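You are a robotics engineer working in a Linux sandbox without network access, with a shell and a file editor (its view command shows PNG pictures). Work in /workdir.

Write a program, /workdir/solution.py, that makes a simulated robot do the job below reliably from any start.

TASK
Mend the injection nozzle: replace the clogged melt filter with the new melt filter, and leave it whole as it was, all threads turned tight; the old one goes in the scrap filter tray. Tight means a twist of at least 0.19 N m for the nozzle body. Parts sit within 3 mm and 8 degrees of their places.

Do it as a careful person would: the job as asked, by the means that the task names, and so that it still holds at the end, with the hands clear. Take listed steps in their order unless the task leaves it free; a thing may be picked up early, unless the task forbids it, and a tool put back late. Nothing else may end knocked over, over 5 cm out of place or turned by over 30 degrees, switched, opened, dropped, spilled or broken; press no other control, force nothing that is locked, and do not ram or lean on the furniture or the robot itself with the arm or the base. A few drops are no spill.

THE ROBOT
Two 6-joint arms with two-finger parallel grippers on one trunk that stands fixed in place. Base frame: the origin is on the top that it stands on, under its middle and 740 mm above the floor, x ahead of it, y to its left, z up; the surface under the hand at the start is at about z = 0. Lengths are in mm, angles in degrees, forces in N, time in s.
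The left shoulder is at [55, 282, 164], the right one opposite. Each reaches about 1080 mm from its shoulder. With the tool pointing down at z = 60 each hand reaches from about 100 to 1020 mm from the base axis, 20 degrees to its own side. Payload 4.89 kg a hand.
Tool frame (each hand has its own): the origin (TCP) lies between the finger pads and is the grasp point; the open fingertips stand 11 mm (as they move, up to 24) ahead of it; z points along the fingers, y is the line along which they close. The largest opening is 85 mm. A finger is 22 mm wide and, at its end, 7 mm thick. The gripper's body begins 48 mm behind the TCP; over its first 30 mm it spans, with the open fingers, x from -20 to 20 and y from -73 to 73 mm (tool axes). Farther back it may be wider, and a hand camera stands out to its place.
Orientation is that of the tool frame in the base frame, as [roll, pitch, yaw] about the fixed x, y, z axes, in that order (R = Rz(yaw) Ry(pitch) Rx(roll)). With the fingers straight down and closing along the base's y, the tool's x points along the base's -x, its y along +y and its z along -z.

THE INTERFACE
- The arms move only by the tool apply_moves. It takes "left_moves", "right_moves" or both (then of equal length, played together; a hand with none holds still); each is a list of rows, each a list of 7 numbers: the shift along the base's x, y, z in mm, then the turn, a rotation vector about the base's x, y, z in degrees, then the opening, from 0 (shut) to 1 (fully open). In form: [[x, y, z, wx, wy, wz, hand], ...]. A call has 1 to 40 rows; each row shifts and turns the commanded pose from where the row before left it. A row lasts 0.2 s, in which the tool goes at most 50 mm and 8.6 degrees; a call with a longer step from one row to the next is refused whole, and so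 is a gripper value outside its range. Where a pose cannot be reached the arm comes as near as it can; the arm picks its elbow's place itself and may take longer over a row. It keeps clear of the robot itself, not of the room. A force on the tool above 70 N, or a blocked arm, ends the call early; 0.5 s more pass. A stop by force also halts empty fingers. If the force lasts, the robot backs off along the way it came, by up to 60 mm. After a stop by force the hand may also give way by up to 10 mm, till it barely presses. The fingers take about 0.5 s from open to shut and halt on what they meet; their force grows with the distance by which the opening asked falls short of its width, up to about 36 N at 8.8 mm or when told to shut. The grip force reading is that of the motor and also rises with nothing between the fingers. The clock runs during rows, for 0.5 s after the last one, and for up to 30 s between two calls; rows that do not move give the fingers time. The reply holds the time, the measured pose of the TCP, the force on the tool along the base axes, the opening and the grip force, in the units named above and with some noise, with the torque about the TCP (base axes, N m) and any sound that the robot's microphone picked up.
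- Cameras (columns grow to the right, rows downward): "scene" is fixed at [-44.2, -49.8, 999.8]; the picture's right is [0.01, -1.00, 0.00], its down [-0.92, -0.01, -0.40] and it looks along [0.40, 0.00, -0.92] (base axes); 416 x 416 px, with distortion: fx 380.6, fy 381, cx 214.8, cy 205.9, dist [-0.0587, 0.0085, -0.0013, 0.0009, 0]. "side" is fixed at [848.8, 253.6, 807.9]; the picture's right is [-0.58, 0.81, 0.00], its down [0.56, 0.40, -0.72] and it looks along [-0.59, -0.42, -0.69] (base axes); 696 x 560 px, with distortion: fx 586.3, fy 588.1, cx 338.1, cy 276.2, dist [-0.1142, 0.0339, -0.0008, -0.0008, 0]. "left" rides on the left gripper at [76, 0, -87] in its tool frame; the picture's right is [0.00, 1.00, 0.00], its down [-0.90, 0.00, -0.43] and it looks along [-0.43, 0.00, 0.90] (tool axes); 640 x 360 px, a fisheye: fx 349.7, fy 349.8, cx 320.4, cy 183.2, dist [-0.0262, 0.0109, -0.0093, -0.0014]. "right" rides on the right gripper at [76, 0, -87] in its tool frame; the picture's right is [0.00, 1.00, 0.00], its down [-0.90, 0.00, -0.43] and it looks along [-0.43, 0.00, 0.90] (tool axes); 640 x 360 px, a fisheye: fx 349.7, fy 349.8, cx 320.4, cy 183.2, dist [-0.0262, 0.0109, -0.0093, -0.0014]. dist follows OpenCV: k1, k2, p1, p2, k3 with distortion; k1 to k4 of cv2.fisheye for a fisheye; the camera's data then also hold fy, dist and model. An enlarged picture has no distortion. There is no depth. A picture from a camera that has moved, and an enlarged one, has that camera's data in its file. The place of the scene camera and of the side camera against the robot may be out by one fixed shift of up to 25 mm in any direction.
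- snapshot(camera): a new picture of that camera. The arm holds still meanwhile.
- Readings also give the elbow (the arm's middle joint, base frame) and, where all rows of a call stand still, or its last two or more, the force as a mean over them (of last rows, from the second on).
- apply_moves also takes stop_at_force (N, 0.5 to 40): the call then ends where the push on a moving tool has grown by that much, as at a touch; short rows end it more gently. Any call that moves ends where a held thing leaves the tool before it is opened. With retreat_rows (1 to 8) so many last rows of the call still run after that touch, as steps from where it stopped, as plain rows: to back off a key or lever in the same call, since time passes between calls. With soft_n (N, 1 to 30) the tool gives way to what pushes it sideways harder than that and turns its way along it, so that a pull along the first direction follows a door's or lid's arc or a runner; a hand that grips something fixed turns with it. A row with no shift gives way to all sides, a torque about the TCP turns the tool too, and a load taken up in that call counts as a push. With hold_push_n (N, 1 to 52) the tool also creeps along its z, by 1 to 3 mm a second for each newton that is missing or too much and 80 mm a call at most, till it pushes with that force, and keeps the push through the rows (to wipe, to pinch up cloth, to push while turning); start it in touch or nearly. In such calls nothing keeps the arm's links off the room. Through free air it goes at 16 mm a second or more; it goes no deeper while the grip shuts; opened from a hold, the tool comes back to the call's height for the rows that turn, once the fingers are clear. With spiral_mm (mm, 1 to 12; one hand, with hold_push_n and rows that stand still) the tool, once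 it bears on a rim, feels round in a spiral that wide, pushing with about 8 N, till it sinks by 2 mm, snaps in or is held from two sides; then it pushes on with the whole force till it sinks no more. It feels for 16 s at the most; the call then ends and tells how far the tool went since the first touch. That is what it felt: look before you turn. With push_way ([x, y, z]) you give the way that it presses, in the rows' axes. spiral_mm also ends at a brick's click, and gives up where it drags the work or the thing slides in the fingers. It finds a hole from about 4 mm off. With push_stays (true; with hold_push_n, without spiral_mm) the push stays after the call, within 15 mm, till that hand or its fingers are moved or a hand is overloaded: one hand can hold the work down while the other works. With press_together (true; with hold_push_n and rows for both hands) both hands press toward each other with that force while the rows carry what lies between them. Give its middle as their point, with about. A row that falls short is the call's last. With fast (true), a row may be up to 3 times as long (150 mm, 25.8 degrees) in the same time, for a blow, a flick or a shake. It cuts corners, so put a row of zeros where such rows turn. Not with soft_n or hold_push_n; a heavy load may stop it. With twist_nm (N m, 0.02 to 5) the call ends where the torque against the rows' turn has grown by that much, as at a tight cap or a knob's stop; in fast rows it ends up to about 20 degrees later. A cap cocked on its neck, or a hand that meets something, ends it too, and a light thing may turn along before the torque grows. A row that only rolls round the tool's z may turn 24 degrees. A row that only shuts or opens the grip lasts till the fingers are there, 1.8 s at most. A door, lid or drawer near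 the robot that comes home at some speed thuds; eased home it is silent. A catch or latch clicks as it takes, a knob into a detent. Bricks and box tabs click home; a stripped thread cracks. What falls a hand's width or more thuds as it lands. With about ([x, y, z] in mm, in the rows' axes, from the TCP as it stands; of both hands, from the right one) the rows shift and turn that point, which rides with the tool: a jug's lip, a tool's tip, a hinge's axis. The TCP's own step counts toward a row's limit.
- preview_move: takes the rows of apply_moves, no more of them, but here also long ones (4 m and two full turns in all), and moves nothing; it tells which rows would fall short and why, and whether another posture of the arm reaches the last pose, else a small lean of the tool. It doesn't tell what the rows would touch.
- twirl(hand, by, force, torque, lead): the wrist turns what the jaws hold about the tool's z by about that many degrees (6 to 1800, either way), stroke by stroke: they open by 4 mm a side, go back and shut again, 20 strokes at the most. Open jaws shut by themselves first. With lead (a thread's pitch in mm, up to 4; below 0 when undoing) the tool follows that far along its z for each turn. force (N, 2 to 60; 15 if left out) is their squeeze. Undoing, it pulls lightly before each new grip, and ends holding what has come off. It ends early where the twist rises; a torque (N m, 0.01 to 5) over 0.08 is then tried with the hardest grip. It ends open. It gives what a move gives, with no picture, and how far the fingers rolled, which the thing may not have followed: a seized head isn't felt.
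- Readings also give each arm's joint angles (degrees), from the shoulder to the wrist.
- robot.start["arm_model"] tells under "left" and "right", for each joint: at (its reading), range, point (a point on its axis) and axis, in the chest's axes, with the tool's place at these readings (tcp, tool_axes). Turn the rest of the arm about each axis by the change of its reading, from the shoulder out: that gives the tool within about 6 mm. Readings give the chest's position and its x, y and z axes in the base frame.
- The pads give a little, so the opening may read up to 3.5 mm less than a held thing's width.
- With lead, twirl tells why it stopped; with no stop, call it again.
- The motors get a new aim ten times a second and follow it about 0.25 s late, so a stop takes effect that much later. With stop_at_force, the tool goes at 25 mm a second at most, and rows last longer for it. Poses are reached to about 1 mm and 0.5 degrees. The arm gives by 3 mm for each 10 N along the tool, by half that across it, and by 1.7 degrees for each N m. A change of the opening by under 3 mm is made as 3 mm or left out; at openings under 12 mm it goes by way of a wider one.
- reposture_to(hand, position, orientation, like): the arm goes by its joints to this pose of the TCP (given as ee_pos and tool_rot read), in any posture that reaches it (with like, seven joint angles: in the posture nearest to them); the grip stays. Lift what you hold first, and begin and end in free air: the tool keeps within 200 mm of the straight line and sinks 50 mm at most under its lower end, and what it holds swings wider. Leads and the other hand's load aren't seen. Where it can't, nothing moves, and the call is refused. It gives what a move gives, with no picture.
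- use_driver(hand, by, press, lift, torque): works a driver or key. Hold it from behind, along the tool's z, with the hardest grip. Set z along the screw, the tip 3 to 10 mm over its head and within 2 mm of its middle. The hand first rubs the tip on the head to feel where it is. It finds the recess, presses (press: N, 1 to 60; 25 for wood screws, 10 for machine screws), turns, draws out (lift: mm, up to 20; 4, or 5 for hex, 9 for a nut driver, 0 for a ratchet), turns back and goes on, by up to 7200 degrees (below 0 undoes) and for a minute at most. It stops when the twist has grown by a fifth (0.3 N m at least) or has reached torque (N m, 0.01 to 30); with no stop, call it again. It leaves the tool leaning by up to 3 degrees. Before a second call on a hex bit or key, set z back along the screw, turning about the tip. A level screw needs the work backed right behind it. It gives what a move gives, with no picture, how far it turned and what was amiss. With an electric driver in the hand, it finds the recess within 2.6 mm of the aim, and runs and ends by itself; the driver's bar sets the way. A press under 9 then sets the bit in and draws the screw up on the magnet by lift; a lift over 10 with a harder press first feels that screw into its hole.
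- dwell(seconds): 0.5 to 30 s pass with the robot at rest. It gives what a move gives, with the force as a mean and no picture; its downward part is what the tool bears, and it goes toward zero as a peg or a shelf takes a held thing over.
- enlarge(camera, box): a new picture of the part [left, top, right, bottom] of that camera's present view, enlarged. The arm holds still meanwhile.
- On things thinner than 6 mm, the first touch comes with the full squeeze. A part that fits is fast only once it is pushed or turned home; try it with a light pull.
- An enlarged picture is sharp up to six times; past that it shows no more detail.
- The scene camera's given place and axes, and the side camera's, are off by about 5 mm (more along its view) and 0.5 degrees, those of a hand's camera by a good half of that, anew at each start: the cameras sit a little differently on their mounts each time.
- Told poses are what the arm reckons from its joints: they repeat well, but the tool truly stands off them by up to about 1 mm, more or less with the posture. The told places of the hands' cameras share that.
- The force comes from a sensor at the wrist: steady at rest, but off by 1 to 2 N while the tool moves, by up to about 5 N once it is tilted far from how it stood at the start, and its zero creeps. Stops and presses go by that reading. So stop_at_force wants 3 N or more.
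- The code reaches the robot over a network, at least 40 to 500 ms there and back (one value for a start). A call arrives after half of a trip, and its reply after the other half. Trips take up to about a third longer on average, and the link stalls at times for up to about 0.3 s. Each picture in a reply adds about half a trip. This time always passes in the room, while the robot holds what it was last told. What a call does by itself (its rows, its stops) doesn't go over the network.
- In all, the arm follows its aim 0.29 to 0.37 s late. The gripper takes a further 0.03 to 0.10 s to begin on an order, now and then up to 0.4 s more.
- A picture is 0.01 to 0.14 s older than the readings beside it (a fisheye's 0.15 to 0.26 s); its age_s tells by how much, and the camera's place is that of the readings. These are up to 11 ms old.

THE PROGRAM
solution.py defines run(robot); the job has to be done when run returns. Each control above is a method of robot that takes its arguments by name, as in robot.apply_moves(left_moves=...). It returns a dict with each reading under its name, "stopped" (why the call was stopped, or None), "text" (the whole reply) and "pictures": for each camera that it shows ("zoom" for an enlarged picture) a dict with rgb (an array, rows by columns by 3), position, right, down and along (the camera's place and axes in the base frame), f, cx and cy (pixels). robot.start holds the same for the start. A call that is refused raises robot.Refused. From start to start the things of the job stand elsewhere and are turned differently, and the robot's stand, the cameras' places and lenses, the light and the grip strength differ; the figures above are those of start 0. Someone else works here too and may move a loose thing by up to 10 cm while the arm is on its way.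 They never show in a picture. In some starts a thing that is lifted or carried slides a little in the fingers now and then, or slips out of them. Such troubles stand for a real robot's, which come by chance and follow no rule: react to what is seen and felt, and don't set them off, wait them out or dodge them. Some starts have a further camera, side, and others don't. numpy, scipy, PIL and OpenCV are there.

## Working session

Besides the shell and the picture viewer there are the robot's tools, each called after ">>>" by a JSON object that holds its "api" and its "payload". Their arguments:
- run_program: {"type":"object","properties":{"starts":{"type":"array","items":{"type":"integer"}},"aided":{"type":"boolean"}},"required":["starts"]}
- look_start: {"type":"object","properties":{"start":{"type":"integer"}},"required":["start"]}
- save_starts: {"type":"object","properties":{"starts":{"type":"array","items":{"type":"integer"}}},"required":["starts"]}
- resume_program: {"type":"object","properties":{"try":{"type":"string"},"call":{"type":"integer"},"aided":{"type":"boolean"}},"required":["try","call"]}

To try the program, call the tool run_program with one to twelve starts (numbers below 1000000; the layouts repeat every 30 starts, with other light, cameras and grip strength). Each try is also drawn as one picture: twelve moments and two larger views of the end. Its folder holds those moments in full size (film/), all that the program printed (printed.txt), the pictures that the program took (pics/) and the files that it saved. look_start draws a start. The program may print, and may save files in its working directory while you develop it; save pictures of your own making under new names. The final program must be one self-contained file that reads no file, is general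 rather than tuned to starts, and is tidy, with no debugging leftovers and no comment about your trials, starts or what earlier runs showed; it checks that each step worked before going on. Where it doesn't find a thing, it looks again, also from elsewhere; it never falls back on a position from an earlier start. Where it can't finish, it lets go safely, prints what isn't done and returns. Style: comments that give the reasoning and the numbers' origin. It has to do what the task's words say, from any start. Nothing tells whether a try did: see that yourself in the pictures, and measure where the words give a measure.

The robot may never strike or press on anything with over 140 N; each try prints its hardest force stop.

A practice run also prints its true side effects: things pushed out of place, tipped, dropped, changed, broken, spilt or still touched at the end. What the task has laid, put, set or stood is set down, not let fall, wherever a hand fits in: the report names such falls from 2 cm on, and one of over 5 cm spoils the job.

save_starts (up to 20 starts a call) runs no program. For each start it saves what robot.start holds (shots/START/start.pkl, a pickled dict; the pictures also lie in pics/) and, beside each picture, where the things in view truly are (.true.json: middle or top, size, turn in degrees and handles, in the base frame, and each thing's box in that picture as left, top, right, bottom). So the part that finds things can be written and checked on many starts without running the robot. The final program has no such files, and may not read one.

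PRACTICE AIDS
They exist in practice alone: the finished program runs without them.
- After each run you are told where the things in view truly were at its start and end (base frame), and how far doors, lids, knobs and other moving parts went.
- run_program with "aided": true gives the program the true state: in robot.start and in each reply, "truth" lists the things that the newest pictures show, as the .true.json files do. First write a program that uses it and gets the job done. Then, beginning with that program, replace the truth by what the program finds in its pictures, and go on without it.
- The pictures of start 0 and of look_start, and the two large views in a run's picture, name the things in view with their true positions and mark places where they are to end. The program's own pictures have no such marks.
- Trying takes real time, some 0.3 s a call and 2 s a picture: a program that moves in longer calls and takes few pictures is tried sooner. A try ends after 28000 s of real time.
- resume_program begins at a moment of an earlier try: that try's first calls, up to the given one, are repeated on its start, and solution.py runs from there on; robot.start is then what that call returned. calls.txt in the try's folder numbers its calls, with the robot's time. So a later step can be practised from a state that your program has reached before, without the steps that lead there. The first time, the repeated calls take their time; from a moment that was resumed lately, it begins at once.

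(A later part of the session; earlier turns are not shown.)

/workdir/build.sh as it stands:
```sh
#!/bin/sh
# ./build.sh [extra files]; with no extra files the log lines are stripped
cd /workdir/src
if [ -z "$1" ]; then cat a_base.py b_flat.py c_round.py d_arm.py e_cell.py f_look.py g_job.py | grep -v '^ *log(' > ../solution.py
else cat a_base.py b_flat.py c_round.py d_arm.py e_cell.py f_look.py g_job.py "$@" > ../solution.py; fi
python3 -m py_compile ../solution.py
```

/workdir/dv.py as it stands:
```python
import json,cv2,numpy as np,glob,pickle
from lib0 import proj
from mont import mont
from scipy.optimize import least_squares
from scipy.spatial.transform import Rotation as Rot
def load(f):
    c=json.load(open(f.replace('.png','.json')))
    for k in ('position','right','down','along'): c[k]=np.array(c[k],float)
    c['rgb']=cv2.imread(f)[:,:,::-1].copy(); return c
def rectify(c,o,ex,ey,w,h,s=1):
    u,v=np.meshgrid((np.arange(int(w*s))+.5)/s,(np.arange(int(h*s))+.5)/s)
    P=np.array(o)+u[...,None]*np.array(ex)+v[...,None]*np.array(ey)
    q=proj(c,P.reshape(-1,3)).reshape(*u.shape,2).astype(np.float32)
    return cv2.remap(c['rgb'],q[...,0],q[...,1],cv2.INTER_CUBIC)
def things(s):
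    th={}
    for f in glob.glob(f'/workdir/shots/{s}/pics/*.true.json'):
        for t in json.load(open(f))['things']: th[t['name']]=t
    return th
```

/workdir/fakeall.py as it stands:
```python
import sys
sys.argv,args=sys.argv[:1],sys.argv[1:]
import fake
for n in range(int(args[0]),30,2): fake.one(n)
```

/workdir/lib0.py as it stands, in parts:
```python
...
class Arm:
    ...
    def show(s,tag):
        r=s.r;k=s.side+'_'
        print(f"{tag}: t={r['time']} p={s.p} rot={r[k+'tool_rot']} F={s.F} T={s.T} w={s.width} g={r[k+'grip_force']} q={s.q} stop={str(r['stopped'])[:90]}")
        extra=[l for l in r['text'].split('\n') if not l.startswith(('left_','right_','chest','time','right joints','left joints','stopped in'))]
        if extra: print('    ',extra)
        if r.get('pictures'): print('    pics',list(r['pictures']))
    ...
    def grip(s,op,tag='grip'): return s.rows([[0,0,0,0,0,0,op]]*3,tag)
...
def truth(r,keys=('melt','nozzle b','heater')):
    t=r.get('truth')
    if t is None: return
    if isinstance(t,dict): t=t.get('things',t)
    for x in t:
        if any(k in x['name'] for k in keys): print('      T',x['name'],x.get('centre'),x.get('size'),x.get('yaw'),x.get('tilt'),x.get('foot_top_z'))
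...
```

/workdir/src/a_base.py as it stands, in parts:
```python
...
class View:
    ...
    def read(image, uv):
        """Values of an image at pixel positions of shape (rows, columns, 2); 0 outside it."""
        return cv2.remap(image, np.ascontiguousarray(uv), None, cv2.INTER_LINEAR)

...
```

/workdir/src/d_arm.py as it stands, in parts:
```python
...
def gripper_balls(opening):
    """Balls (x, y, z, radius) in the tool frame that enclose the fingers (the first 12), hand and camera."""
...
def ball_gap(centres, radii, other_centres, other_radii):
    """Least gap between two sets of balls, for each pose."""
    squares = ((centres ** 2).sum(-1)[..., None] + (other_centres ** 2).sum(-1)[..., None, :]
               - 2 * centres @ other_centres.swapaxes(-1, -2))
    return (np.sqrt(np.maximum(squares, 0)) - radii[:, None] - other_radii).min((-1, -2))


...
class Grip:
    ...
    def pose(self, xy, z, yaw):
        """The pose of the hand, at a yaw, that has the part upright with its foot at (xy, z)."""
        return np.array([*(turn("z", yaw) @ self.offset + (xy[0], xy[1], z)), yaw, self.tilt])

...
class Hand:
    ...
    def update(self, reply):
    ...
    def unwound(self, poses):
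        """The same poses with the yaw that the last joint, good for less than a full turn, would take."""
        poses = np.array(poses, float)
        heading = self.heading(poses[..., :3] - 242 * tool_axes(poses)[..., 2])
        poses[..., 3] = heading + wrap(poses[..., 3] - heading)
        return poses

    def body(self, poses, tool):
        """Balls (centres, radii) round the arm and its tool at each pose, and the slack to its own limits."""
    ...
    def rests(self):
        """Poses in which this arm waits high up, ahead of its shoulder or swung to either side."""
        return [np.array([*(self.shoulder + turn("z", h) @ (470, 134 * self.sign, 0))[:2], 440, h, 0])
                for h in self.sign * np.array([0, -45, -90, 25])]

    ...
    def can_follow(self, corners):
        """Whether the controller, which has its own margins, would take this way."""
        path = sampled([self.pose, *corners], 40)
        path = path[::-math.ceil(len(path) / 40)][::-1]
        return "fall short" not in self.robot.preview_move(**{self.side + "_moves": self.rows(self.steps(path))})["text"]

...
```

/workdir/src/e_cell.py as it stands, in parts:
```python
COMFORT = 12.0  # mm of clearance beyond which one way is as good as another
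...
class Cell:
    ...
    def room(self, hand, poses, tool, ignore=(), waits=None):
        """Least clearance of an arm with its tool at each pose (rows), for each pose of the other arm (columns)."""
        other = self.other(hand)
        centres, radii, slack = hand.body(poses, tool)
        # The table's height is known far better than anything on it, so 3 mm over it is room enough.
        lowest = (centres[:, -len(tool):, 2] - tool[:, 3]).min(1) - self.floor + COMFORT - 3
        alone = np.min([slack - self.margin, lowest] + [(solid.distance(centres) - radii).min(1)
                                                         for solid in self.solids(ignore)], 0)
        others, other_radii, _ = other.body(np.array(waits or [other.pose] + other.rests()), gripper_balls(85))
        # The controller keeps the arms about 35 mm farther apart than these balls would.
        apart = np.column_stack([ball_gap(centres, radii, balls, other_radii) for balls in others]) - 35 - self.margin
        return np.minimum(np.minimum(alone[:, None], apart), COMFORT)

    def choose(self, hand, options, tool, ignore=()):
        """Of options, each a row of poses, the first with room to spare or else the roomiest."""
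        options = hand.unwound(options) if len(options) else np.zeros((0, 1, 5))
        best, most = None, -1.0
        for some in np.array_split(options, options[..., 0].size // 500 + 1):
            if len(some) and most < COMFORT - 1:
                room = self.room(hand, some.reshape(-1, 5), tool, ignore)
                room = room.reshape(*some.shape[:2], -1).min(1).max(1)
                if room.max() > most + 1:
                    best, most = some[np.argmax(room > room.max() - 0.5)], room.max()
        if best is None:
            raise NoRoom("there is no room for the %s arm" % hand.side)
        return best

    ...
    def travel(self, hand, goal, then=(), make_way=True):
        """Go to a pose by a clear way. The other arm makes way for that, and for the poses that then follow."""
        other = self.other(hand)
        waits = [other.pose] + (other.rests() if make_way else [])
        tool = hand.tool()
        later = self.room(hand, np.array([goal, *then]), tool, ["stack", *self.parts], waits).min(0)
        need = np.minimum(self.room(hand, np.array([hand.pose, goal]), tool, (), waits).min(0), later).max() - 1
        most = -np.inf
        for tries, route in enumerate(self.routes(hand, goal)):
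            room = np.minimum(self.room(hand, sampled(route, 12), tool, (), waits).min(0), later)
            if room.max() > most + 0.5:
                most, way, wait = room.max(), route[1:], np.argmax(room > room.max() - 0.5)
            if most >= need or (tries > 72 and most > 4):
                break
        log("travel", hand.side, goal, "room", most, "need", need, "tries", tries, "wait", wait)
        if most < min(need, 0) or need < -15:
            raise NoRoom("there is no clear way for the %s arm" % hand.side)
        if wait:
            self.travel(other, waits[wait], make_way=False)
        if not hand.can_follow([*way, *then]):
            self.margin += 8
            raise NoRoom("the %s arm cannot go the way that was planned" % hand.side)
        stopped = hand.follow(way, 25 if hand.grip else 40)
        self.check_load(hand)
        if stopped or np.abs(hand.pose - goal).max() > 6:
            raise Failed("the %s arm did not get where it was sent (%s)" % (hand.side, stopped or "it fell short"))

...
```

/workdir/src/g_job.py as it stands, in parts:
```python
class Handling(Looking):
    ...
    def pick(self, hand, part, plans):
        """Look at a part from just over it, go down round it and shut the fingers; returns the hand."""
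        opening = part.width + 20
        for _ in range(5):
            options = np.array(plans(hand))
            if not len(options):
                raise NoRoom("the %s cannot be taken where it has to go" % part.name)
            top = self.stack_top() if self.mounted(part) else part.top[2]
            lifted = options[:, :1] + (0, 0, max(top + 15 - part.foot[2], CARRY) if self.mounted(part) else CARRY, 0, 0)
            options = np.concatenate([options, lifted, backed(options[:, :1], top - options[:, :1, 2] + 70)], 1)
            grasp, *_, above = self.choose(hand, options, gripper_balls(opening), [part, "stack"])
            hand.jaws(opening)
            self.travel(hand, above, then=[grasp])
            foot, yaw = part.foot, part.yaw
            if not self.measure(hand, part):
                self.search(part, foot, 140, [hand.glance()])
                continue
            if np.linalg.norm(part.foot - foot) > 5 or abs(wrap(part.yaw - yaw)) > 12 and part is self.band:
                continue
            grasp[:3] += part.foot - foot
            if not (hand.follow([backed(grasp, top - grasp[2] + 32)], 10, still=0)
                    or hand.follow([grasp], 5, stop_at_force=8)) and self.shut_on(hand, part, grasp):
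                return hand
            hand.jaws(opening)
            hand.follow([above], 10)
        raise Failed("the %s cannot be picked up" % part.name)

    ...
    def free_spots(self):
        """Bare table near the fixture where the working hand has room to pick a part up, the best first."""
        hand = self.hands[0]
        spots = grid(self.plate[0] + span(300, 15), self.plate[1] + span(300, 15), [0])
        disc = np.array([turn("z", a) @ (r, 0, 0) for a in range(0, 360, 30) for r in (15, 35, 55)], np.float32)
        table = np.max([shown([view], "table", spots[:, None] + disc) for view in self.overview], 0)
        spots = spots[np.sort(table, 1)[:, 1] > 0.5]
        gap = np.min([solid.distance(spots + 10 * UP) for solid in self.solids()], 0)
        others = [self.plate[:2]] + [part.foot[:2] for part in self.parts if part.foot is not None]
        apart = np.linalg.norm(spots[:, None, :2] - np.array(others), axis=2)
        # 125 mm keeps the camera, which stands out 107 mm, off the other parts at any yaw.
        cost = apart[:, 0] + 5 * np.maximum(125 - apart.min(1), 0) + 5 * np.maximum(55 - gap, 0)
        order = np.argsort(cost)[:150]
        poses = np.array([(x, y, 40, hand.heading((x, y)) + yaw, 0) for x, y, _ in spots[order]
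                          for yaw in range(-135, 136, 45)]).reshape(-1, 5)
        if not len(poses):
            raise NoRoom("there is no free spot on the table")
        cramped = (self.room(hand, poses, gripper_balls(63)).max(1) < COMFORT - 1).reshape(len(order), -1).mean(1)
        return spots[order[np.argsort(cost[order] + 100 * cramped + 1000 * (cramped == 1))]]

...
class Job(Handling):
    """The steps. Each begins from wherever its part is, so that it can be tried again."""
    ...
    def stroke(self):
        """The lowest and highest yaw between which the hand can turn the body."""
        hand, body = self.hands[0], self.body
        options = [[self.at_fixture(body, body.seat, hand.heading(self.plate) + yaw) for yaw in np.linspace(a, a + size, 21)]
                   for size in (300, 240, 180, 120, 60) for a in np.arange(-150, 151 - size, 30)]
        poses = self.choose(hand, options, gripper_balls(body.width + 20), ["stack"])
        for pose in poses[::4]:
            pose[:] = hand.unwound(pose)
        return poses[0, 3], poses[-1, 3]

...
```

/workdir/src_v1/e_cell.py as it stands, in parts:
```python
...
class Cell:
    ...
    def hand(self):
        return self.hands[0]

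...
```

```bash
cd /workdir && python3 - <<'E'
p='src/e_cell.py'; s=open(p).read()
old=s[s.index('        others, other_radii, _ = other.body'):s.index('    def choose(')]
new='''        return np.minimum(np.minimum(alone[:, None], self.apart(hand, centres, radii, waits)), COMFORT)

    def apart(self, hand, centres, radii, waits=None):
        """Clearance between the arms; the controller wants about 35 mm more than these balls show."""
        other = self.other(hand)
        others, other_radii, _ = other.body(np.array(waits or [other.pose] + other.rests()), gripper_balls(85))
        return np.column_stack([ball_gap(centres, radii, balls, other_radii) for balls in others]) - 35 - self.margin

'''
s=s.replace(old,new)
s=s.replace('''        other = self.other(hand)
        centres, radii, slack = hand.body(poses, tool)''','''        centres, radii, slack = hand.body(poses, tool)''')
s=s.replace('''self.room(hand, np.array([goal, *then]), tool, ["stack", *self.parts], waits).min(0)''','''self.apart(hand, *hand.body(np.array([goal, *then]), tool)[:2], waits).min(0)''')
open(p,'w').write(s)
E
cat > src/z_dev.py <<'E'


# ---- development logging
import pickle, time as _time, traceback
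np.set_printoptions(precision=1, suppress=True, linewidth=200)
LOG = []
class Spy:
    def __init__(s, robot):
        s._r = robot; s.start = robot.start; s.Refused = robot.Refused; s.n = 0; s.truth = {}; s.t = 0; s.last = None
        s.take(robot.start)
    def take(s, r):
        t = r.get('truth')
        if isinstance(t, dict): t = t.get('things', t)
        if t:
            s.fresh = {x['name']: x for x in t}
            s.truth.update(s.fresh)
        s.t = r.get('time', s.t)
    def __getattr__(s, name):
        f = getattr(s._r, name)
        def call(**kw):
            s.n += 1
            r = f(**kw); s.take(r)
            extra = [l for l in r['text'].split('\n') if l and not l.startswith(('left_', 'right_', 'chest', 'time', 'right joints', 'left joints', 'stopped in', 'every row'))]
            if name not in ('snapshot', 'enlarge'):
                s.last = r
                if extra: print('   #%d' % s.n, name, [e[:200] for e in extra], file=FULL)
                if r.get('stopped') and 'was asked' not in r['stopped'] and 'amount asked' not in r['stopped']: print('   #%d' % s.n, 'STOP', r['stopped'][:130], file=FULL)
            else:
                h = [h for h in JOB.hands if h.side == kw['camera']]; h = h[0] if h else JOB.hands[0]
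                LOG.append(dict(n=s.n, name=name, trim=h.trim.copy(), side=h.side, pose=h.pose.copy(), axes=h.axes.copy(), width=h.width, load=h.grip and h.grip.part.name, truth=dict(s.truth), plate=JOB.plate, tray=JOB.tray, leaflet=JOB.leaflet, parts={p.name: (p.foot, p.axis, p.yaw) for p in JOB.parts}, by=[f.name for f in traceback.extract_stack()[-7:-1]]))
            return r
        return call
NAMES = {'heater band': 'heater band', 'nozzle body': 'nozzle body', 'new filter': 'new melt filter', 'clogged filter': 'clogged melt filter', 'leaflet': 'nozzle leaflet', 'tray': 'scrap', 'terminal': 'heater band', 'hexagon': 'nozzle body'}
def log(*what):
    sp = SPY
    txt = ' '.join('%.2f' % w if isinstance(w, (float, np.floating)) else str(np.round(w, 2) if isinstance(w, np.ndarray) else w)[:90] for w in what)
    for w in what[:2]:
        if isinstance(w, str) and w in NAMES and what[0] in ('measured', 'leaflet', 'tray', 'terminal', 'hexagon', 'found') and NAMES[w] in sp.truth:
            t = sp.truth[NAMES[w]]; txt += '   TRUE%s %s yaw %s tilt %s' % ('' if NAMES[w] in sp.fresh else '(old)', t.get('centre', t.get('top')), t.get('yaw'), t.get('tilt'))
    print('#%d t=%.0f %s' % (sp.n, sp.t, txt), file=FULL); FULL.flush()
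    if what[0] == 'FAILED': print('#%d' % sp.n, txt)
_init = Job.__init__
def _init2(self, robot):
    global JOB
    _init(self, robot); JOB = self
Job.__init__ = _init2
_run = run
def run(robot):
    global FULL, SPY
    FULL = open('log.txt', 'w'); LOG.clear()
    t0 = _time.time(); SPY = Spy(robot)
    try:
        _run(SPY)
    except Exception:
        traceback.print_exc(); traceback.print_exc(file=FULL)
    print('END calls %d t=%.0f real %.0f' % (SPY.n, SPY.t, _time.time() - t0), file=FULL); FULL.close()
    pickle.dump(LOG, open('log.pkl', 'wb'))
E
export OMP_NUM_THREADS=1 OPENBLAS_NUM_THREADS=1; (python3 fakeall.py 0 > /tmp/f0.txt 2>&1 & python3 fakeall.py 1 > /tmp/f1.txt 2>&1; wait); cat /tmp/f0.txt /tmp/f1.txt | sort -n | cut -c1-230; ./build.sh z_dev.py
```

```text
0  ok left rows 848 cpu 12 min room 11 max tries 8 waits 0 tilts [0, 0, 0, 10, 0, 0] []
1  ok left rows 827 cpu 12 min room 11 max tries 8 waits 0 tilts [0, 0, 0, 0, 0, 0] []
2  ok left rows 824 cpu 12 min room 12 max tries 8 waits 0 tilts [0, 0, 0, 0, 0, 0] []
3  ok left rows 824 cpu 12 min room 12 max tries 8 waits 0 tilts [0, 0, 0, 10, 0, 0] []
4  ok left rows 826 cpu 11 min room 12 max tries 8 waits 0 tilts [0, 0, 0, 0, 0, 0] []
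5  ok left rows 857 cpu 11 min room 12 max tries 10 waits 0 tilts [0, 0, 40, 0, 0, 0] []
6  ok left rows 835 cpu 11 min room 12 max tries 8 waits 0 tilts [0, 0, 0, 20, 0, 0] []
7  ok left rows 871 cpu 12 min room 12 max tries 8 waits 0 tilts [0, 0, 50, 10, 0, 0] []
8  ok left rows 847 cpu 11 min room 12 max tries 8 waits 1 tilts [0, 0, 0, 0, 0, 0] []
9  ok left rows 821 cpu 10 min room 11 max tries 8 waits 0 tilts [0, 0, 0, 0, 0, 0] []
10  ok left rows 844 cpu 13 min room 12 max tries 8 waits 1 tilts [0, 0, 0, 0, 0, 0] []
11  ok left rows 894 cpu 12 min room 12 max tries 8 waits 1 tilts [0, 0, 30, 10, 0, 0] []
12  ok left rows 878 cpu 11 min room 12 max tries 8 waits 0 tilts [0, 0, 0, 0, 0, 0] []
13  ok left rows 835 cpu 11 min room 12 max tries 8 waits 0 tilts [0, 0, 50, 10, 0, 0] []
14  ok left rows 853 cpu 10 min room 12 max tries 8 waits 1 tilts [0, 0, 0, 0, 0, 0] []
15  ok left rows 836 cpu 12 min room 12 max tries 8 waits 0 tilts [0, 0, 10, 0, 0, 0] []
16  ok left rows 848 cpu 11 min room 12 max tries 8 waits 1 tilts [0, 0, 0, 0, 0, 0] []
17  ok left rows 860 cpu 12 min room 12 max tries 8 waits 0 tilts [0, 0, 0, 0, 0, 0] []
18  ok left rows 859 cpu 12 min room 11 max tries 8 waits 1 tilts [0, 0, 0, 0, 0, 0] []
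19  ok left rows 826 cpu 10 min room 11 max tries 8 waits 1 tilts [0, 0, 0, 20, 0, 0] []
20  ok left rows 861 cpu 12 min room 11 max tries 8 waits 1 tilts [0, 0, 0, 0, 0, 0] []
21  ok left rows 830 cpu 11 min room 12 max tries 8 waits 0 tilts [0, 0, 0, 20, 0, 0] []
22  ok left rows 836 cpu 10 min room 12 max tries 8 waits 1 tilts [0, 0, 0, 0, 0, 0] []
23  ok left rows 887 cpu 10 min room 12 max tries 8 waits 1 tilts [0, 0, 0, 10, 0, 0] []
24  ok left rows 845 cpu 10 min room 12 max tries 8 waits 1 tilts [0, 0, 0, 0, 0, 0] []
25  FAIL there is no clear way for the right arm left rows 883 cpu 45 min room -50 max tries 301 waits 8 tilts [0, 0, 0, -10, 0, 0, 0, 0] [('screw_on_body', 'there is no clear way for the right arm'), ('screw_on_body', 'there is n
26  ok left rows 823 cpu 10 min room 12 max tries 10 waits 0 tilts [0, 0, 0, 0, 0, 0] []
27  ok left rows 832 cpu 11 min room 12 max tries 8 waits 1 tilts [0, 0, 0, 0, 0, 0] []
28  ok left rows 831 cpu 11 min room 12 max tries 8 waits 0 tilts [0, 0, 0, 0, 0, 0] []
29  ok left rows 892 cpu 10 min room 11 max tries 10 waits 4 tilts [0, 0, 0, 0, 0, 0] []
```

```bash
cd /workdir && export OMP_NUM_THREADS=1; python3 fake.py 25 | cut -c1-170 | sed -n 2,62p
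```

```text
    travel left [ 300. -140.  300.   66.    0.] room 12 need 11 tries 0 wait 0
    travel left [ 300. -140.  300.  -54.    0.] room 12 need 11 tries 0 wait 0
    travel left [ 300. -140.  300. -174.    0.] room 12 need 11 tries 0 wait 0
    travel left [ 300. -140.  195. -174.    0.] room 12 need 11 tries 0 wait 0
    travel left [ 300. -140.  195.  -54.    0.] room 12 need 11 tries 0 wait 0
    travel left [ 300. -140.  195.   66.    0.] room 12 need 11 tries 0 wait 0
    travel left [ 232. -368.  135.   51.   10.] room 12 need 11 tries 0 wait 1
    travel right [ 530. -286.  440.    0.    0.] room 12 need 11 tries 0 wait 0
    travel left [ 300. -140.  200.   -0.    0.] room 12 need 11 tries 0 wait 0
    grasp left heater band [ 300. -140.   88.   -0.    0.]
    parking heater band [210. -50.  27.   3.  -0.]
    travel left [210. -50.  56.   3.  -0.] room 12 need 11 tries 8 wait 0
    place left heater band [210. -50.  26.   3.   0.]
    travel left [ 300. -140.  200. -204.    0.] room 12 need 11 tries 4 wait 0
    grasp left nozzle body [ 300. -140.  103. -204.    0.]
    grasp left nozzle body [ 300. -140.  105. -204.    0.]
    grasp left nozzle body [ 300. -140.  106. -204.    0.]
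    grasp left nozzle body [ 300. -140.  108. -204.    0.]
    parking nozzle body [ 210. -230.   64.   10.    0.]
    travel left [ 210. -230.   93.   10.    0.] room 12 need 11 tries 4 wait 3
    travel right [ 194. -890.  440.  -90.    0.] room 12 need 11 tries 0 wait 0
    place left nozzle body [ 210. -230.   63.   10.    0.]
    travel left [ 300. -140.  158.   21.    0.] room 12 need 11 tries 0 wait 0
    grasp left clogged filter [ 300. -140.   85.   21.    0.]
    travel left [213.  97.  92.  32.  -0.] room 12 need 11 tries 0 wait 0
    tray [ 213.   97. -102.] 1 known [ 213.   97. -102.] 1
    place left clogged filter [213.  97.  47.  32.   0.]
    travel left [ 227. -368.  115. -114.  -10.] room 12 need 11 tries 2 wait 4
    travel right [ 429. -100.  440.   25.    0.] room 12 need 11 tries 0 wait 0
    grasp left new filter [ 222. -380.   43. -114.  -10.]
    travel left [ 300. -140.  115.  -99.  -10.] room 12 need 11 tries 2 wait 0
    place left new filter [ 300. -140.   85.  -99.  -10.]
    travel left [ 210. -230.  160. -110.    0.] room 12 need 11 tries 0 wait 0
    grasp left nozzle body [ 210. -230.   63. -110.    0.]
    travel left [ 300. -140.  165. -144.   -0.] room 12 need 11 tries 4 wait 3
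    travel right [ 194. -890.  440.  -90.    0.] room -50 need 11 tries 301 wait 0
    FAILED screw_on_body there is no clear way for the right arm
    parking nozzle body [ 210. -230.   64. -110.   -0.]
    travel left [ 210. -230.   93. -110.   -0.] room 12 need 11 tries 0 wait 0
    place left nozzle body [ 210. -230.   63. -110.   -0.]
    travel left [ 210. -230.  160. -110.    0.] room 12 need 11 tries 0 wait 0
    grasp left nozzle body [ 210. -230.   63. -110.    0.]
    travel left [ 300. -140.  165. -144.    0.] room 12 need 11 tries 4 wait 3
    travel right [ 194. -890.  440.  -90.    0.] room -50 need 11 tries 301 wait 0
    FAILED screw_on_body there is no clear way for the right arm
    parking nozzle body [ 210. -230.   64. -110.    0.]
    travel left [ 210. -230.   93. -110.    0.] room 12 need 11 tries 0 wait 0
    place left nozzle body [ 210. -230.   63. -110.    0.]
    travel left [ 210. -230.  160. -110.    0.] room 12 need 11 tries 0 wait 0
    grasp left nozzle body [ 210. -230.   63. -110.    0.]
    travel left [ 300. -140.  165. -144.    0.] room 12 need 11 tries 4 wait 3
    travel right [ 194. -890.  440.  -90.    0.] room -50 need 11 tries 301 wait 0
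    FAILED screw_on_body there is no clear way for the right arm
    parking nozzle body [ 210. -230.   64. -110.    0.]
    travel left [ 210. -230.   93. -110.    0.] room 12 need 11 tries 0 wait 0
    place left nozzle body [ 210. -230.   63. -110.    0.]
    travel left [ 210. -230.  160. -110.    0.] room 12 need 11 tries 0 wait 0
    grasp left nozzle body [ 210. -230.   63. -110.    0.]
    travel left [ 300. -140.  165. -144.    0.] room 12 need 11 tries 4 wait 3
    travel right [ 194. -890.  440.  -90.    0.] room -50 need 11 tries 301 wait 0
    FAILED screw_on_body there is no clear way for the right arm
```

```bash
cd /workdir && python3 - <<'E'
p='src/e_cell.py'; s=open(p).read()
old='''            self.travel(other, waits[wait], make_way=False)
        if not hand.can_follow([*way, *then]):'''
new='''            try:
                self.travel(other, waits[wait], make_way=False)
            except NoRoom:  # this arm is in the way of that, so it steps aside first
                self.travel(hand, hand.rests()[0], make_way=False)
                self.travel(other, waits[wait], make_way=False)
                return self.travel(hand, goal, then, make_way=False)
        if not hand.can_follow([*way, *then[:1]]):'''
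assert old in s
s=s.replace(old,new)
open(p,'w').write(s)
p='src/g_job.py'; s=open(p).read()
s=s.replace('grasp, *_, above = self.choose','grasp, *later, above = self.choose').replace('self.travel(hand, above, then=[grasp])','self.travel(hand, above, then=[grasp, *later])')
s=s.replace("cramped = (self.room(hand, poses, gripper_balls(63)).max(1) < COMFORT - 1)","cramped = (self.room(hand, poses, gripper_balls(63)) < COMFORT - 1)")
s=s.replace('''        for pose in poses[::4]:
            pose[:] = hand.unwound(pose)
''','')
s=s.replace('cost[order] + 100 * cramped','cost[order] + 150 * cramped')
open(p,'w').write(s)
E
export OMP_NUM_THREADS=1 OPENBLAS_NUM_THREADS=1; (python3 fakeall.py 0 > /tmp/f0.txt 2>&1 & python3 fakeall.py 1 > /tmp/f1.txt 2>&1; wait); cat /tmp/f0.txt /tmp/f1.txt | sort -n | cut -c1-200 | awk '$2!="ok" || $0!~/waits [01] /'; ./build.sh z_dev.py
```

```text
25  ok left rows 891 cpu 12 min room 12 max tries 8 waits 3 tilts [0, 0, 0, -10, 0, 0] []
29  ok left rows 870 cpu 10 min room 11 max tries 10 waits 2 tilts [0, 0, 0, 0, 0, 0] []
```

>>> {"api": "run_program", "payload": {"starts": [0,13,25,18,5,29], "aided": true}}

```text
start 0: the program ran to its end; ended at 380 s after 176 calls; force stops 0; side effects: none; picture: runs/014_start0/film.png
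truly, at the start (base frame, mm): new melt filter middle [313.0, 41.0, 23.0], turned -177.0 degrees; heater band middle [297.0, -40.0, 78.0], turned -90.0 degrees; nozzle body middle [300.0, -40.0, 85.0], turned -90.0 degrees; scrap top [205.0, 104.0, 4.0], turned -79.0 degrees; nozzle leaflet middle [468.0, -115.0, 133.0], turned -96.0 degrees; brass bush middle [576.0, 440.0, 15.0], turned 180.0 degrees; parts bin middle [650.0, 480.0, 60.0], turned -89.0 degrees; brass bush middle [574.0, 479.0, 15.0], turned 180.0 degrees; parts bin middle [650.0, -560.0, 60.0], turned -89.0 degrees; sealing ring middle [591.0, -532.0, 8.0], turned 180.0 degrees; brass bush middle [574.0, 520.0, 15.0], turned 180.0 degrees; brass bush middle [626.0, 522.0, 15.0], turned 180.0 degrees; sealing ring middle [589.0, -586.0, 8.0], turned 180.0 degrees; sealing ring middle [649.0, -588.0, 8.0], turned 180.0 degrees
truly, at the end (base frame, mm): new melt filter middle [300.0, -40.0, 65.0], turned 174.0 degrees; heater band middle [298.0, -40.0, 78.0], turned -91.0 degrees; nozzle body middle [300.0, -40.0, 85.0], turned -84.0 degrees; clogged melt filter middle [206.0, 101.0, 27.0], turned -86.0 degrees; scrap top [205.0, 104.0, 4.0], turned -79.0 degrees; nozzle leaflet middle [468.0, -115.0, 133.0], turned -96.0 degrees; parts bin middle [650.0, -560.0, 60.0], turned -89.0 degrees; sealing ring middle [591.0, -532.0, 8.0], turned 180.0 degrees; sealing ring middle [589.0, -586.0, 8.0], turned 180.0 degrees; sealing ring middle [649.0, -588.0, 8.0], turned 180.0 degrees

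start 13: the program ran to its end; ended at 388 s after 191 calls; force stops 0; side effects: none; picture: runs/014_start13/film.png
truly, at the start (base frame, mm): new melt filter middle [949.0, 191.0, 23.0], turned 92.0 degrees; heater band middle [853.0, 190.0, 78.0], turned 90.0 degrees; nozzle body middle [850.0, 190.0, 85.0], turned 90.0 degrees; scrap top [1003.0, 43.0, 4.0], turned 110.0 degrees; parts bin middle [500.0, -330.0, 60.0], turned 91.0 degrees; brass bush middle [574.0, -290.0, 15.0], turned 0.0 degrees; brass bush middle [576.0, -329.0, 15.0], turned 0.0 degrees; nozzle leaflet middle [681.0, 102.0, 133.0], turned 84.0 degrees; brass bush middle [524.0, -372.0, 15.0], turned 0.0 degrees; brass bush middle [576.0, -371.0, 15.0], turned 0.0 degrees; parts bin middle [500.0, 710.0, 60.0], turned 91.0 degrees
truly, at the end (base frame, mm): new melt filter middle [850.0, 190.0, 65.0], turned 92.0 degrees; heater band middle [898.0, 310.0, 16.0], turned 102.0 degrees; nozzle body middle [871.0, 517.0, 19.0], turned 61.0 degrees; clogged melt filter middle [987.0, 83.0, 27.0], turned 131.0 degrees; scrap top [1003.0, 43.0, 4.0], turned 110.0 degrees; filter block middle [857.0, 395.0, 9.0], turned 90.0 degrees; parts bin middle [500.0, -330.0, 60.0], turned 91.0 degrees; brass bush middle [574.0, -290.0, 15.0], turned 0.0 degrees; brass bush middle [576.0, -329.0, 15.0], turned 0.0 degrees; nozzle leaflet middle [681.0, 102.0, 133.0], turned 84.0 degrees; brass bush middle [524.0, -372.0, 15.0], turned 0.0 degrees; brass bush middle [576.0, -371.0, 15.0], turned 0.0 degrees
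#117 FAILED screw_on_body the nozzle body left the fingers
#191 FAILED screw_on_body the nozzle body is not in sight
Traceback (most recent call last):
  File "solution.py", line 1366, in run
    _run(SPY)
    ~~~~^^^^^
  File "solution.py", line 1311, in run
    Job(robot).work()
    ~~~~~~~~~~~~~~~^^
  File "solution.py", line 1306, in work
    self.persist(step)
    ~~~~~~~~~~~~^^^^^^
  File "solution.py", line 1294, in persist
    return step()
  File "solution.py", line 1254, in screw_on_body
    self.put_back(body, lambda hand: hand.yaws(body.foot), self.body_home, THREAD_START)
    ~~~~~~~~~~~~~^^^^^^^^^^^^^^^^^^^^^^^^^^^^^^^^^^^^^^^^^^^^^^^^^^^^^^^^^^^^^^^^^^^^^^^
  File "solution.py", line 1245, in put_back
    hand = self.fetch(part, lambda hand: [[(*part.foot[:2], part.foot[2] + part.grip, yaw, 0),
  File "solution.py", line 962, in fetch
    return self.pick(hand, part, plans)
           ~~~~~~~~~^^^^^^^^^^^^^^^^^^^
  File "solution.py", line 983, in pick
    options = np.array(plans(hand))
                       ~~~~~^^^^^^
  File "solution.py", line 1246, in <lambda>
    self.at_fixture(part, z, yaw + home - part.yaw)] for yaw in yaws(hand)])
                                                                ~~~~^^^^^^
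  File "solution.py", line 1254, in <lambda>
    self.put_back(body, lambda hand: hand.yaws(body.foot), self.body_home, THREAD_START)
                                     ~~~~~~~~~^^^^^^^^^^^
  File "solution.py", line 562, in yaws
    return self.heading(point) + yaws[np.argsort(np.abs(np.abs(yaws - now) - swing) + 0.2 * np.abs(yaws))]
           ~~~~~~~~~~~~^^^^^^^
  File "solution.py", line 510, in heading
    d = np.asarray(points, float)[..., :2] - self.shoulder[:2]
        ~~~~~~~~~~~~~~~~~~~~~~~~~^^^^^^^^^
IndexError: too many indices for array: array is 0-dimensional, but 1 were indexed

start 25: the program ran to its end; ended at 346 s after 181 calls; force stops 0; side effects: none; picture: runs/014_start25/film.png
truly, at the start (base frame, mm): new melt filter middle [222.0, -380.0, 23.0], turned 105.0 degrees; heater band middle [297.0, -140.0, 78.0], turned -90.0 degrees; nozzle body middle [300.0, -140.0, 85.0], turned -90.0 degrees; scrap top [213.0, 97.0, 4.0], turned -102.0 degrees; nozzle leaflet middle [494.0, -180.0, 133.0], turned -78.0 degrees; sealing ring middle [591.0, -632.0, 8.0], turned -180.0 degrees; parts bin middle [650.0, -660.0, 60.0], turned -89.0 degrees; sealing ring middle [590.0, -686.0, 8.0], turned -180.0 degrees; sealing ring middle [652.0, -631.0, 8.0], turned 180.0 degrees; filter block middle [290.0, -340.0, 9.0], turned -90.0 degrees; sealing ring middle [649.0, -688.0, 8.0], turned 180.0 degrees
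truly, at the end (base frame, mm): new melt filter middle [300.0, -140.0, 65.0], turned 119.0 degrees; heater band middle [297.0, -140.0, 78.0], turned -90.0 degrees; nozzle body middle [300.0, -140.0, 85.0], turned -86.0 degrees; clogged melt filter middle [211.0, 96.0, 27.0], turned -79.0 degrees; scrap top [213.0, 96.0, 4.0], turned -102.0 degrees; nozzle leaflet middle [494.0, -180.0, 133.0], turned -78.0 degrees; brass bush middle [576.0, 340.0, 15.0], turned -180.0 degrees; parts bin middle [650.0, 380.0, 60.0], turned -89.0 degrees; brass bush middle [574.0, 379.0, 15.0], turned -180.0 degrees; brass bush middle [574.0, 421.0, 15.0], turned -180.0 degrees

start 18: the program ran to its end; ended at 530 s after 340 calls; force stops 0; side effects: none; picture: runs/014_start18/film.png
truly, at the start (base frame, mm): new melt filter middle [194.0, -137.0, 23.0], turned 80.0 degrees; heater band middle [197.0, -40.0, 78.0], turned -90.0 degrees; nozzle body middle [200.0, -40.0, 85.0], turned -90.0 degrees; scrap top [66.0, 177.0, 4.0], turned -62.0 degrees; nozzle leaflet middle [366.0, -1.0, 133.0], turned -85.0 degrees; parts bin middle [550.0, -560.0, 60.0], turned -89.0 degrees; sealing ring middle [551.0, -531.0, 8.0], turned 180.0 degrees; sealing ring middle [491.0, -532.0, 8.0], turned 180.0 degrees; sealing ring middle [549.0, -588.0, 8.0], turned 180.0 degrees; sealing ring middle [489.0, -586.0, 8.0], turned 180.0 degrees
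truly, at the end (base frame, mm): new melt filter middle [194.0, -137.0, 23.0], turned 80.0 degrees; heater band middle [122.0, 63.0, 16.0], turned -102.0 degrees; nozzle body middle [96.0, -117.0, 45.0], turned -62.0 degrees; clogged melt filter middle [62.0, 175.0, 27.0], turned -89.0 degrees; scrap top [66.0, 177.0, 4.0], turned -62.0 degrees; filter block middle [190.0, -240.0, 9.0], turned -90.0 degrees; nozzle leaflet middle [366.0, -1.0, 133.0], turned -85.0 degrees; scrap filter tray middle [66.0, 177.0, 13.0], turned -62.0 degrees
#152 FAILED fit_new_filter the new filter cannot be picked up
#197 FAILED fit_new_filter the new filter cannot be picked up
#244 FAILED fit_new_filter the new filter cannot be picked up
#291 FAILED fit_new_filter the new filter cannot be picked up
#340 FAILED fit_new_filter the new filter cannot be picked up
Not done: the new filter cannot be picked up

start 5: the program ran to its end; ended at 482 s after 295 calls; force stops 0; side effects: none; picture: runs/014_start5/film.png
truly, at the start (base frame, mm): new melt filter middle [719.0, 412.0, 23.0], turned 17.0 degrees; heater band middle [853.0, 190.0, 78.0], turned 90.0 degrees; nozzle body middle [850.0, 190.0, 85.0], turned 90.0 degrees; scrap top [988.0, 38.0, 4.0], turned 112.0 degrees; nozzle leaflet middle [626.0, 151.0, 133.0], turned 110.0 degrees; parts bin middle [500.0, 710.0, 60.0], turned 91.0 degrees; parts bin middle [500.0, -330.0, 60.0], turned 91.0 degrees; sealing ring middle [559.0, 682.0, 8.0], turned 0.0 degrees
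truly, at the end (base frame, mm): new melt filter middle [746.0, 445.0, 9.0], turned -39.0 degrees; heater band middle [898.0, 309.0, 16.0], turned 100.0 degrees; nozzle body middle [761.0, 279.0, 45.0], turned 114.0 degrees; clogged melt filter middle [970.0, 75.0, 27.0], turned 144.0 degrees; scrap top [988.0, 38.0, 4.0], turned 112.0 degrees; filter block middle [857.0, 394.0, 9.0], turned 89.0 degrees; nozzle leaflet middle [626.0, 151.0, 133.0], turned 110.0 degrees; scrap filter tray middle [988.0, 38.0, 13.0], turned 112.0 degrees; parts bin middle [500.0, -330.0, 60.0], turned 91.0 degrees
#99 FAILED fit_new_filter the new filter left the fingers
#153 FAILED fit_new_filter the new filter cannot be picked up
#198 FAILED fit_new_filter the new filter cannot be picked up
#247 FAILED fit_new_filter the new filter cannot be picked up
#295 FAILED fit_new_filter the new filter cannot be picked up
Not done: the new filter cannot be picked up

start 29: the program ran to its end; ended at 381 s after 192 calls; force stops 0; side effects: none; picture: runs/014_start29/film.png
truly, at the start (base frame, mm): new melt filter middle [281.0, -237.0, 23.0], turned -164.0 degrees; heater band middle [247.0, -140.0, 78.0], turned -90.0 degrees; nozzle body middle [250.0, -140.0, 85.0], turned -90.0 degrees; scrap top [156.0, 62.0, 4.0], turned -126.0 degrees; nozzle leaflet middle [422.0, -89.0, 133.0], turned -93.0 degrees; parts bin middle [600.0, -660.0, 60.0], turned -89.0 degrees; sealing ring middle [541.0, -632.0, 8.0], turned 180.0 degrees; sealing ring middle [601.0, -631.0, 8.0], turned 180.0 degrees; sealing ring middle [539.0, -686.0, 8.0], turned 180.0 degrees; sealing ring middle [599.0, -688.0, 8.0], turned 180.0 degrees
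truly, at the end (base frame, mm): new melt filter middle [250.0, -140.0, 65.0], turned -162.0 degrees; heater band middle [247.0, -141.0, 78.0], turned -91.0 degrees; nozzle body middle [250.0, -140.0, 85.0], turned -89.0 degrees; clogged melt filter middle [160.0, 56.0, 27.0], turned -85.0 degrees; scrap top [156.0, 62.0, 4.0], turned -126.0 degrees; parts bin middle [600.0, -660.0, 60.0], turned -89.0 degrees; parts bin middle [600.0, 380.0, 60.0], turned -89.0 degrees; sealing ring middle [541.0, -632.0, 8.0], turned 180.0 degrees; sealing ring middle [539.0, -686.0, 8.0], turned 180.0 degrees; sealing ring middle [599.0, -688.0, 8.0], turned 180.0 degrees; sealing ring middle [601.0, -631.0, 8.0], turned 180.0 degrees; brass bush middle [576.0, 422.0, 15.0], turned 180.0 degrees
```

```bash
cd /workdir; grep -v ' travel ' runs/014_start0/log.txt | cut -c1-230
```

```text
#12 t=16 leaflet [ 473.5 -113.   263.8] 0.89   TRUE [468.0, -115.0, 133.0] yaw -96.0 tilt 0
#21 t=32 calibrated left [-1.7  0.3  2.4  0.3 -0.1 -0.1] [300.9 -39.9  90.4] 0.18
#21 t=32 terminal 180.00 0.51   TRUE [297.0, -40.0, 78.0] yaw -90.0 tilt 0
#21 t=32 tray [205.9 100.1 101.2] 1.00   TRUE [205.0, 104.0, 4.0] yaw -79.0 tilt None
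#24 t=38 measured new filter [313.8  41.4   0. ] 0.56 off [2.9 1.2 0. ] sight [0.1 0.4]   TRUE [313.0, 41.0, 23.0] yaw -177.0 tilt 0
#28 t=44 measured heater band [301.7 -40.   62. ] 0.58 off [ 0.8 -0.1  0. ] sight [0.4 0. ]   TRUE [297.0, -40.0, 78.0] yaw -90.0 tilt 0
#28 t=44 terminal 180.00 0.87 was 180.00   TRUE [297.0, -40.0, 78.0] yaw -90.0 tilt 0
#31 t=53 took heater band 42.80 [ 0.1  0.4 -0.4 -0.4  0.4] [-0.6 -0.3  0.8]
#32 t=57 lifted heater band [ 0.3 -0.6 -1.1] 42.80 None
#32 t=57 parking heater band [166.  -39.9  26.6 -15.5   0.4]
#36 t=70 lowered heater band -0.20 [166.7 -39.7  25.4 -15.2   0.3] [-0.4  0.2  0.7] 42.80 True
#39 t=74 measured heater band [166.2 -39.1   0. ] 0.47 off [-0.5  0.6  0. ] sight [ 0.5 -0.1]   TRUE [163.0, -39.0, 16.0] yaw -105.0 tilt 0
#39 t=74 terminal 166.00 0.72 was 165.20   TRUE [163.0, -39.0, 16.0] yaw -105.0 tilt 0
#43 t=83 measured nozzle body [301.2 -39.8  40. ] 0.66 off [0.2 0.1 0. ] sight [-0.5  0.1]   TRUE [300.0, -40.0, 85.0] yaw -90.0 tilt 0
#43 t=83 hexagon 59.50 0.59 was 0.00   TRUE [300.0, -40.0, 85.0] yaw -90.0 tilt 0
#47 t=93 took nozzle body 34.80 [ 0.1 -0.6  0.1 -0.2  0.4] [ 0.3 -4.8  0.1]
#48 t=98 undo 1120.00 [300.6 -41.  104.7 103.    0.4] [-3.4 -3.  -0.5] [ 0.1 -0.1 -0. ] None
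#52 t=107 took nozzle body 34.80 [ 0.1 -0.5 -0.2  0.1 -0. ] [ 0.  -4.3  0.4]
#53 t=112 undo 819.40 [300.5 -40.9 106.2 102.7   0.2] [-3.3 -4.4 -0.3] [ 0.1 -0.1 -0. ] None
#57 t=122 took nozzle body 34.80 [-0.1 -0.2  0.2  0.1  0.2] [-0.8 -3.9 -0.6]
#58 t=127 undo 519.40 [300.6 -40.5 108.4 103.    0.3] [-3.6 -3.5 -0.5] [ 0.  -0.1 -0. ] None
#62 t=136 took nozzle body 34.40 [-0.1 -0.3 -0.1 -0.2 -0.2] [-0.8 -0.4 -1. ]
#63 t=140 undo 219.10 [300.3 -40.4 109.1  21.8  -0.1] [-2.5 -0.5 -0.5] [ 0. -0.  0.] None
#65 t=145 lifted nozzle body [ 0.3 -0.5 -5.3] 34.40 None
#65 t=145 parking nozzle body [ 256.  -159.9   63.9    1.3   -0.2]
#69 t=157 lowered nozzle body 0.41 [ 256.1 -160.    63.3    1.6   -0. ] [-1.  -1.  -2.9] 34.40 True
#72 t=162 measured nozzle body [ 256.  -159.4    0. ] 0.70 off [0.1 0.6 0. ] sight [0.5 0. ]   TRUE [255.0, -160.0, 45.0] yaw -77.0 tilt 0
#72 t=162 hexagon 14.00 0.54 was 19.60   TRUE [255.0, -160.0, 45.0] yaw -77.0 tilt 0
#76 t=167 measured clogged filter [300.6 -39.9  42. ] 0.54 off [-0.4  0.   0. ] sight [0.5 0.1]   TRUE [300.0, -40.0, 65.0] yaw -90.0 tilt 0
#81 t=177 took clogged filter 17.60 [-0.3 -0.5  0.   0.1 -0.3] [-0.8  0.4  0.3]
#82 t=180 lifted clogged filter [-0.9 -0.6 -1.3] 17.60 None
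#85 t=183 tray [203.4 105.5 102.5] 0.90 known [205.9 100.1 101.2] 0.87   TRUE [205.0, 104.0, 4.0] yaw -79.0 tilt None
#87 t=188 lowered clogged filter 0.00 [206.6 100.4  47.   16.8  -0.4] [ 0.1 -0.3  0.9] 17.60 True
#90 t=193 measured clogged filter [206.2 100.9   4. ] 0.67 off [-0.9  0.4  0. ] sight [0.5 0.1]   TRUE [206.0, 101.0, 27.0] yaw -86.0 tilt 0
#94 t=200 measured new filter [313.8  42.    0. ] 0.64 off [0.  0.6 0. ] sight [ 0.  -0.3]   TRUE [313.0, 41.0, 23.0] yaw -177.0 tilt 0
#97 t=206 took new filter 18.00 [ 0.5  0.3  0.3  0.5 -0.1] [ 0.2 -0.7  0.4]
#98 t=209 lifted new filter [-0.9 -0.4 -1.1] 18.00 None
#103 t=217 lowered new filter -0.10 [300.6 -39.7  85.2 -92.6   9.8] [-0.7 -0.4  0.5] 18.00 True
#106 t=222 measured new filter [300.9 -39.6  42. ] 0.71 off [0.  0.2 0. ] sight [-0.  -0.3]   TRUE [300.0, -41.0, 65.0] yaw 174.0 tilt 0
#110 t=226 measured nozzle body [ 256.5 -159.3    0. ] 0.62 off [0.5 0.1 0. ] sight [-0.1 -0.5]   TRUE [255.0, -160.0, 45.0] yaw -77.0 tilt 0
#110 t=226 hexagon 14.00 0.60 was 14.00   TRUE [255.0, -160.0, 45.0] yaw -77.0 tilt 0
#115 t=237 took nozzle body 34.80 [ 0.  -0.1 -0.3  0.3 -0.3] [-0.7 -0.6  0.3]
#116 t=240 lifted nozzle body [-0.2 -0.4 -5.3] 34.80 None
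#122 t=251 lowered nozzle body 9.60 [ 300.9  -40.5  118.3 -117.9   -0.1] [-0.4  0.  -2.5] 34.80 True
   #123 apply_moves ['the left tool went since the first touch: [-0.4, 1.3, -9.5]']
   #123 STOP stopped in row 10 (left hand): it sank and bears again, or is held from two sides; the commanded pose is now the measured one
#123 t=255 spiral 0.20 [-0.4  0.8  0.2 -0.1 -0.3] [-0.1 -1.1 -2.5]
#126 t=260 measured nozzle body [301.3 -39.5  46. ] 0.70 off [0.4 0.4 0. ] sight [-0.2 -0.5]   TRUE [300.0, -40.0, 91.0] yaw -90.0 tilt 0
#126 t=260 hexagon 0.00 0.62 was 59.40   TRUE [300.0, -40.0, 91.0] yaw -90.0 tilt 0
#130 t=270 measured nozzle body [300.9 -39.8  46. ] 0.70 off [0.  0.1 0. ] sight [-0.1  0.5]   TRUE [300.0, -40.0, 91.0] yaw -90.0 tilt 0
#130 t=270 hexagon 0.50 0.63 was 0.00   TRUE [300.0, -40.0, 91.0] yaw -90.0 tilt 0
#134 t=279 took nozzle body 34.40 [-0.7  0.1  0.8 -0.2 -0.1] [-3.4 -1.7  1.5]
#135 t=285 do up 0 299.50 [ 299.7  -40.   108.1 -197.1   -0. ] [-0.5 -1.2  0.9] [ 0.2 -0.1  0. ] 0.00
#139 t=294 took nozzle body 34.80 [-0.6 -0.5 -0.4 -0.2 -0. ] [-2.6 -1.2  0.9]
#140 t=301 do up 0 599.50 [ 300.4  -40.1  105.1 -197.6   -0. ] [-1.2 -0.9  3. ] [ 0.2 -0.1  0.1] 0.00
#146 t=313 took nozzle body 34.80 [-0.8 -0.1 -0.1  0.1 -0. ] [-0.4 -0.8  0.5]
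#147 t=319 do up 0 899.40 [ 300.2  -40.2  104.  -197.2    0.2] [-0.1 -0.5 -0.3] [ 0.1 -0.  -0. ] 0.00
#151 t=328 took nozzle body 34.40 [-0.8 -0.  -0.4 -0.1  0.1] [-1.7 -3.1 -0.4]
#152 t=332 do up 1 1065.30 [300.3 -40.4 102.7 -63.4   0. ] [ 0.6  0.  -0.3] [ 0.   0.1 -0.2] 0.00
#153 t=335 do up 2 1069.20 [300.3 -40.4 102.7 -67.3   0. ] [-0.2 -1.   0.9] [0.1 0.  0.2] 0.26
#154 t=337 do up 3 1074.20 [300.3 -40.4 102.7 -72.3   0. ] [-0.1 -1.   1. ] [0.1 0.  0.3] 0.33
#157 t=342 measured nozzle body [300.9 -40.   40. ] 0.72 off [ 0.  -0.1  0. ] sight [ 0.2 -0.5]   TRUE [300.0, -40.0, 85.0] yaw -84.0 tilt 0
#157 t=342 hexagon 7.00 0.63 was 6.30   TRUE [300.0, -40.0, 85.0] yaw -84.0 tilt 0
#157 t=342 tight 0.32
#161 t=347 measured heater band [166.2 -39.1   0. ] 0.48 off [0. 0. 0.] sight [ 0.5 -0.1]   TRUE [163.0, -39.0, 16.0] yaw -105.0 tilt 0
#161 t=347 terminal 166.00 0.73 was 166.00   TRUE [163.0, -39.0, 16.0] yaw -105.0 tilt 0
#165 t=356 took heater band 42.80 [ 0.5  0.1  0.7 -0.  -0. ] [-0.7 -0.2  0.6]
#166 t=358 lifted heater band [ 0.3 -0.4 -0.9] 42.80 None
#171 t=370 lowered heater band 0.20 [300.8 -40.   88.9  -0.1  -0.2] [-1.   0.2  0.2] 42.80 True
#174 t=375 measured heater band [301.7 -39.5  62. ] 0.60 off [0.8 0.4 0. ] sight [0.4 0. ]   TRUE [298.0, -40.0, 78.0] yaw -91.0 tilt 0
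#174 t=375 terminal 180.00 0.89 was 179.90   TRUE [298.0, -40.0, 78.0] yaw -91.0 tilt 0
#174 t=375 band yaw 180.00 180.00
END calls 176 t=380 real 549
```

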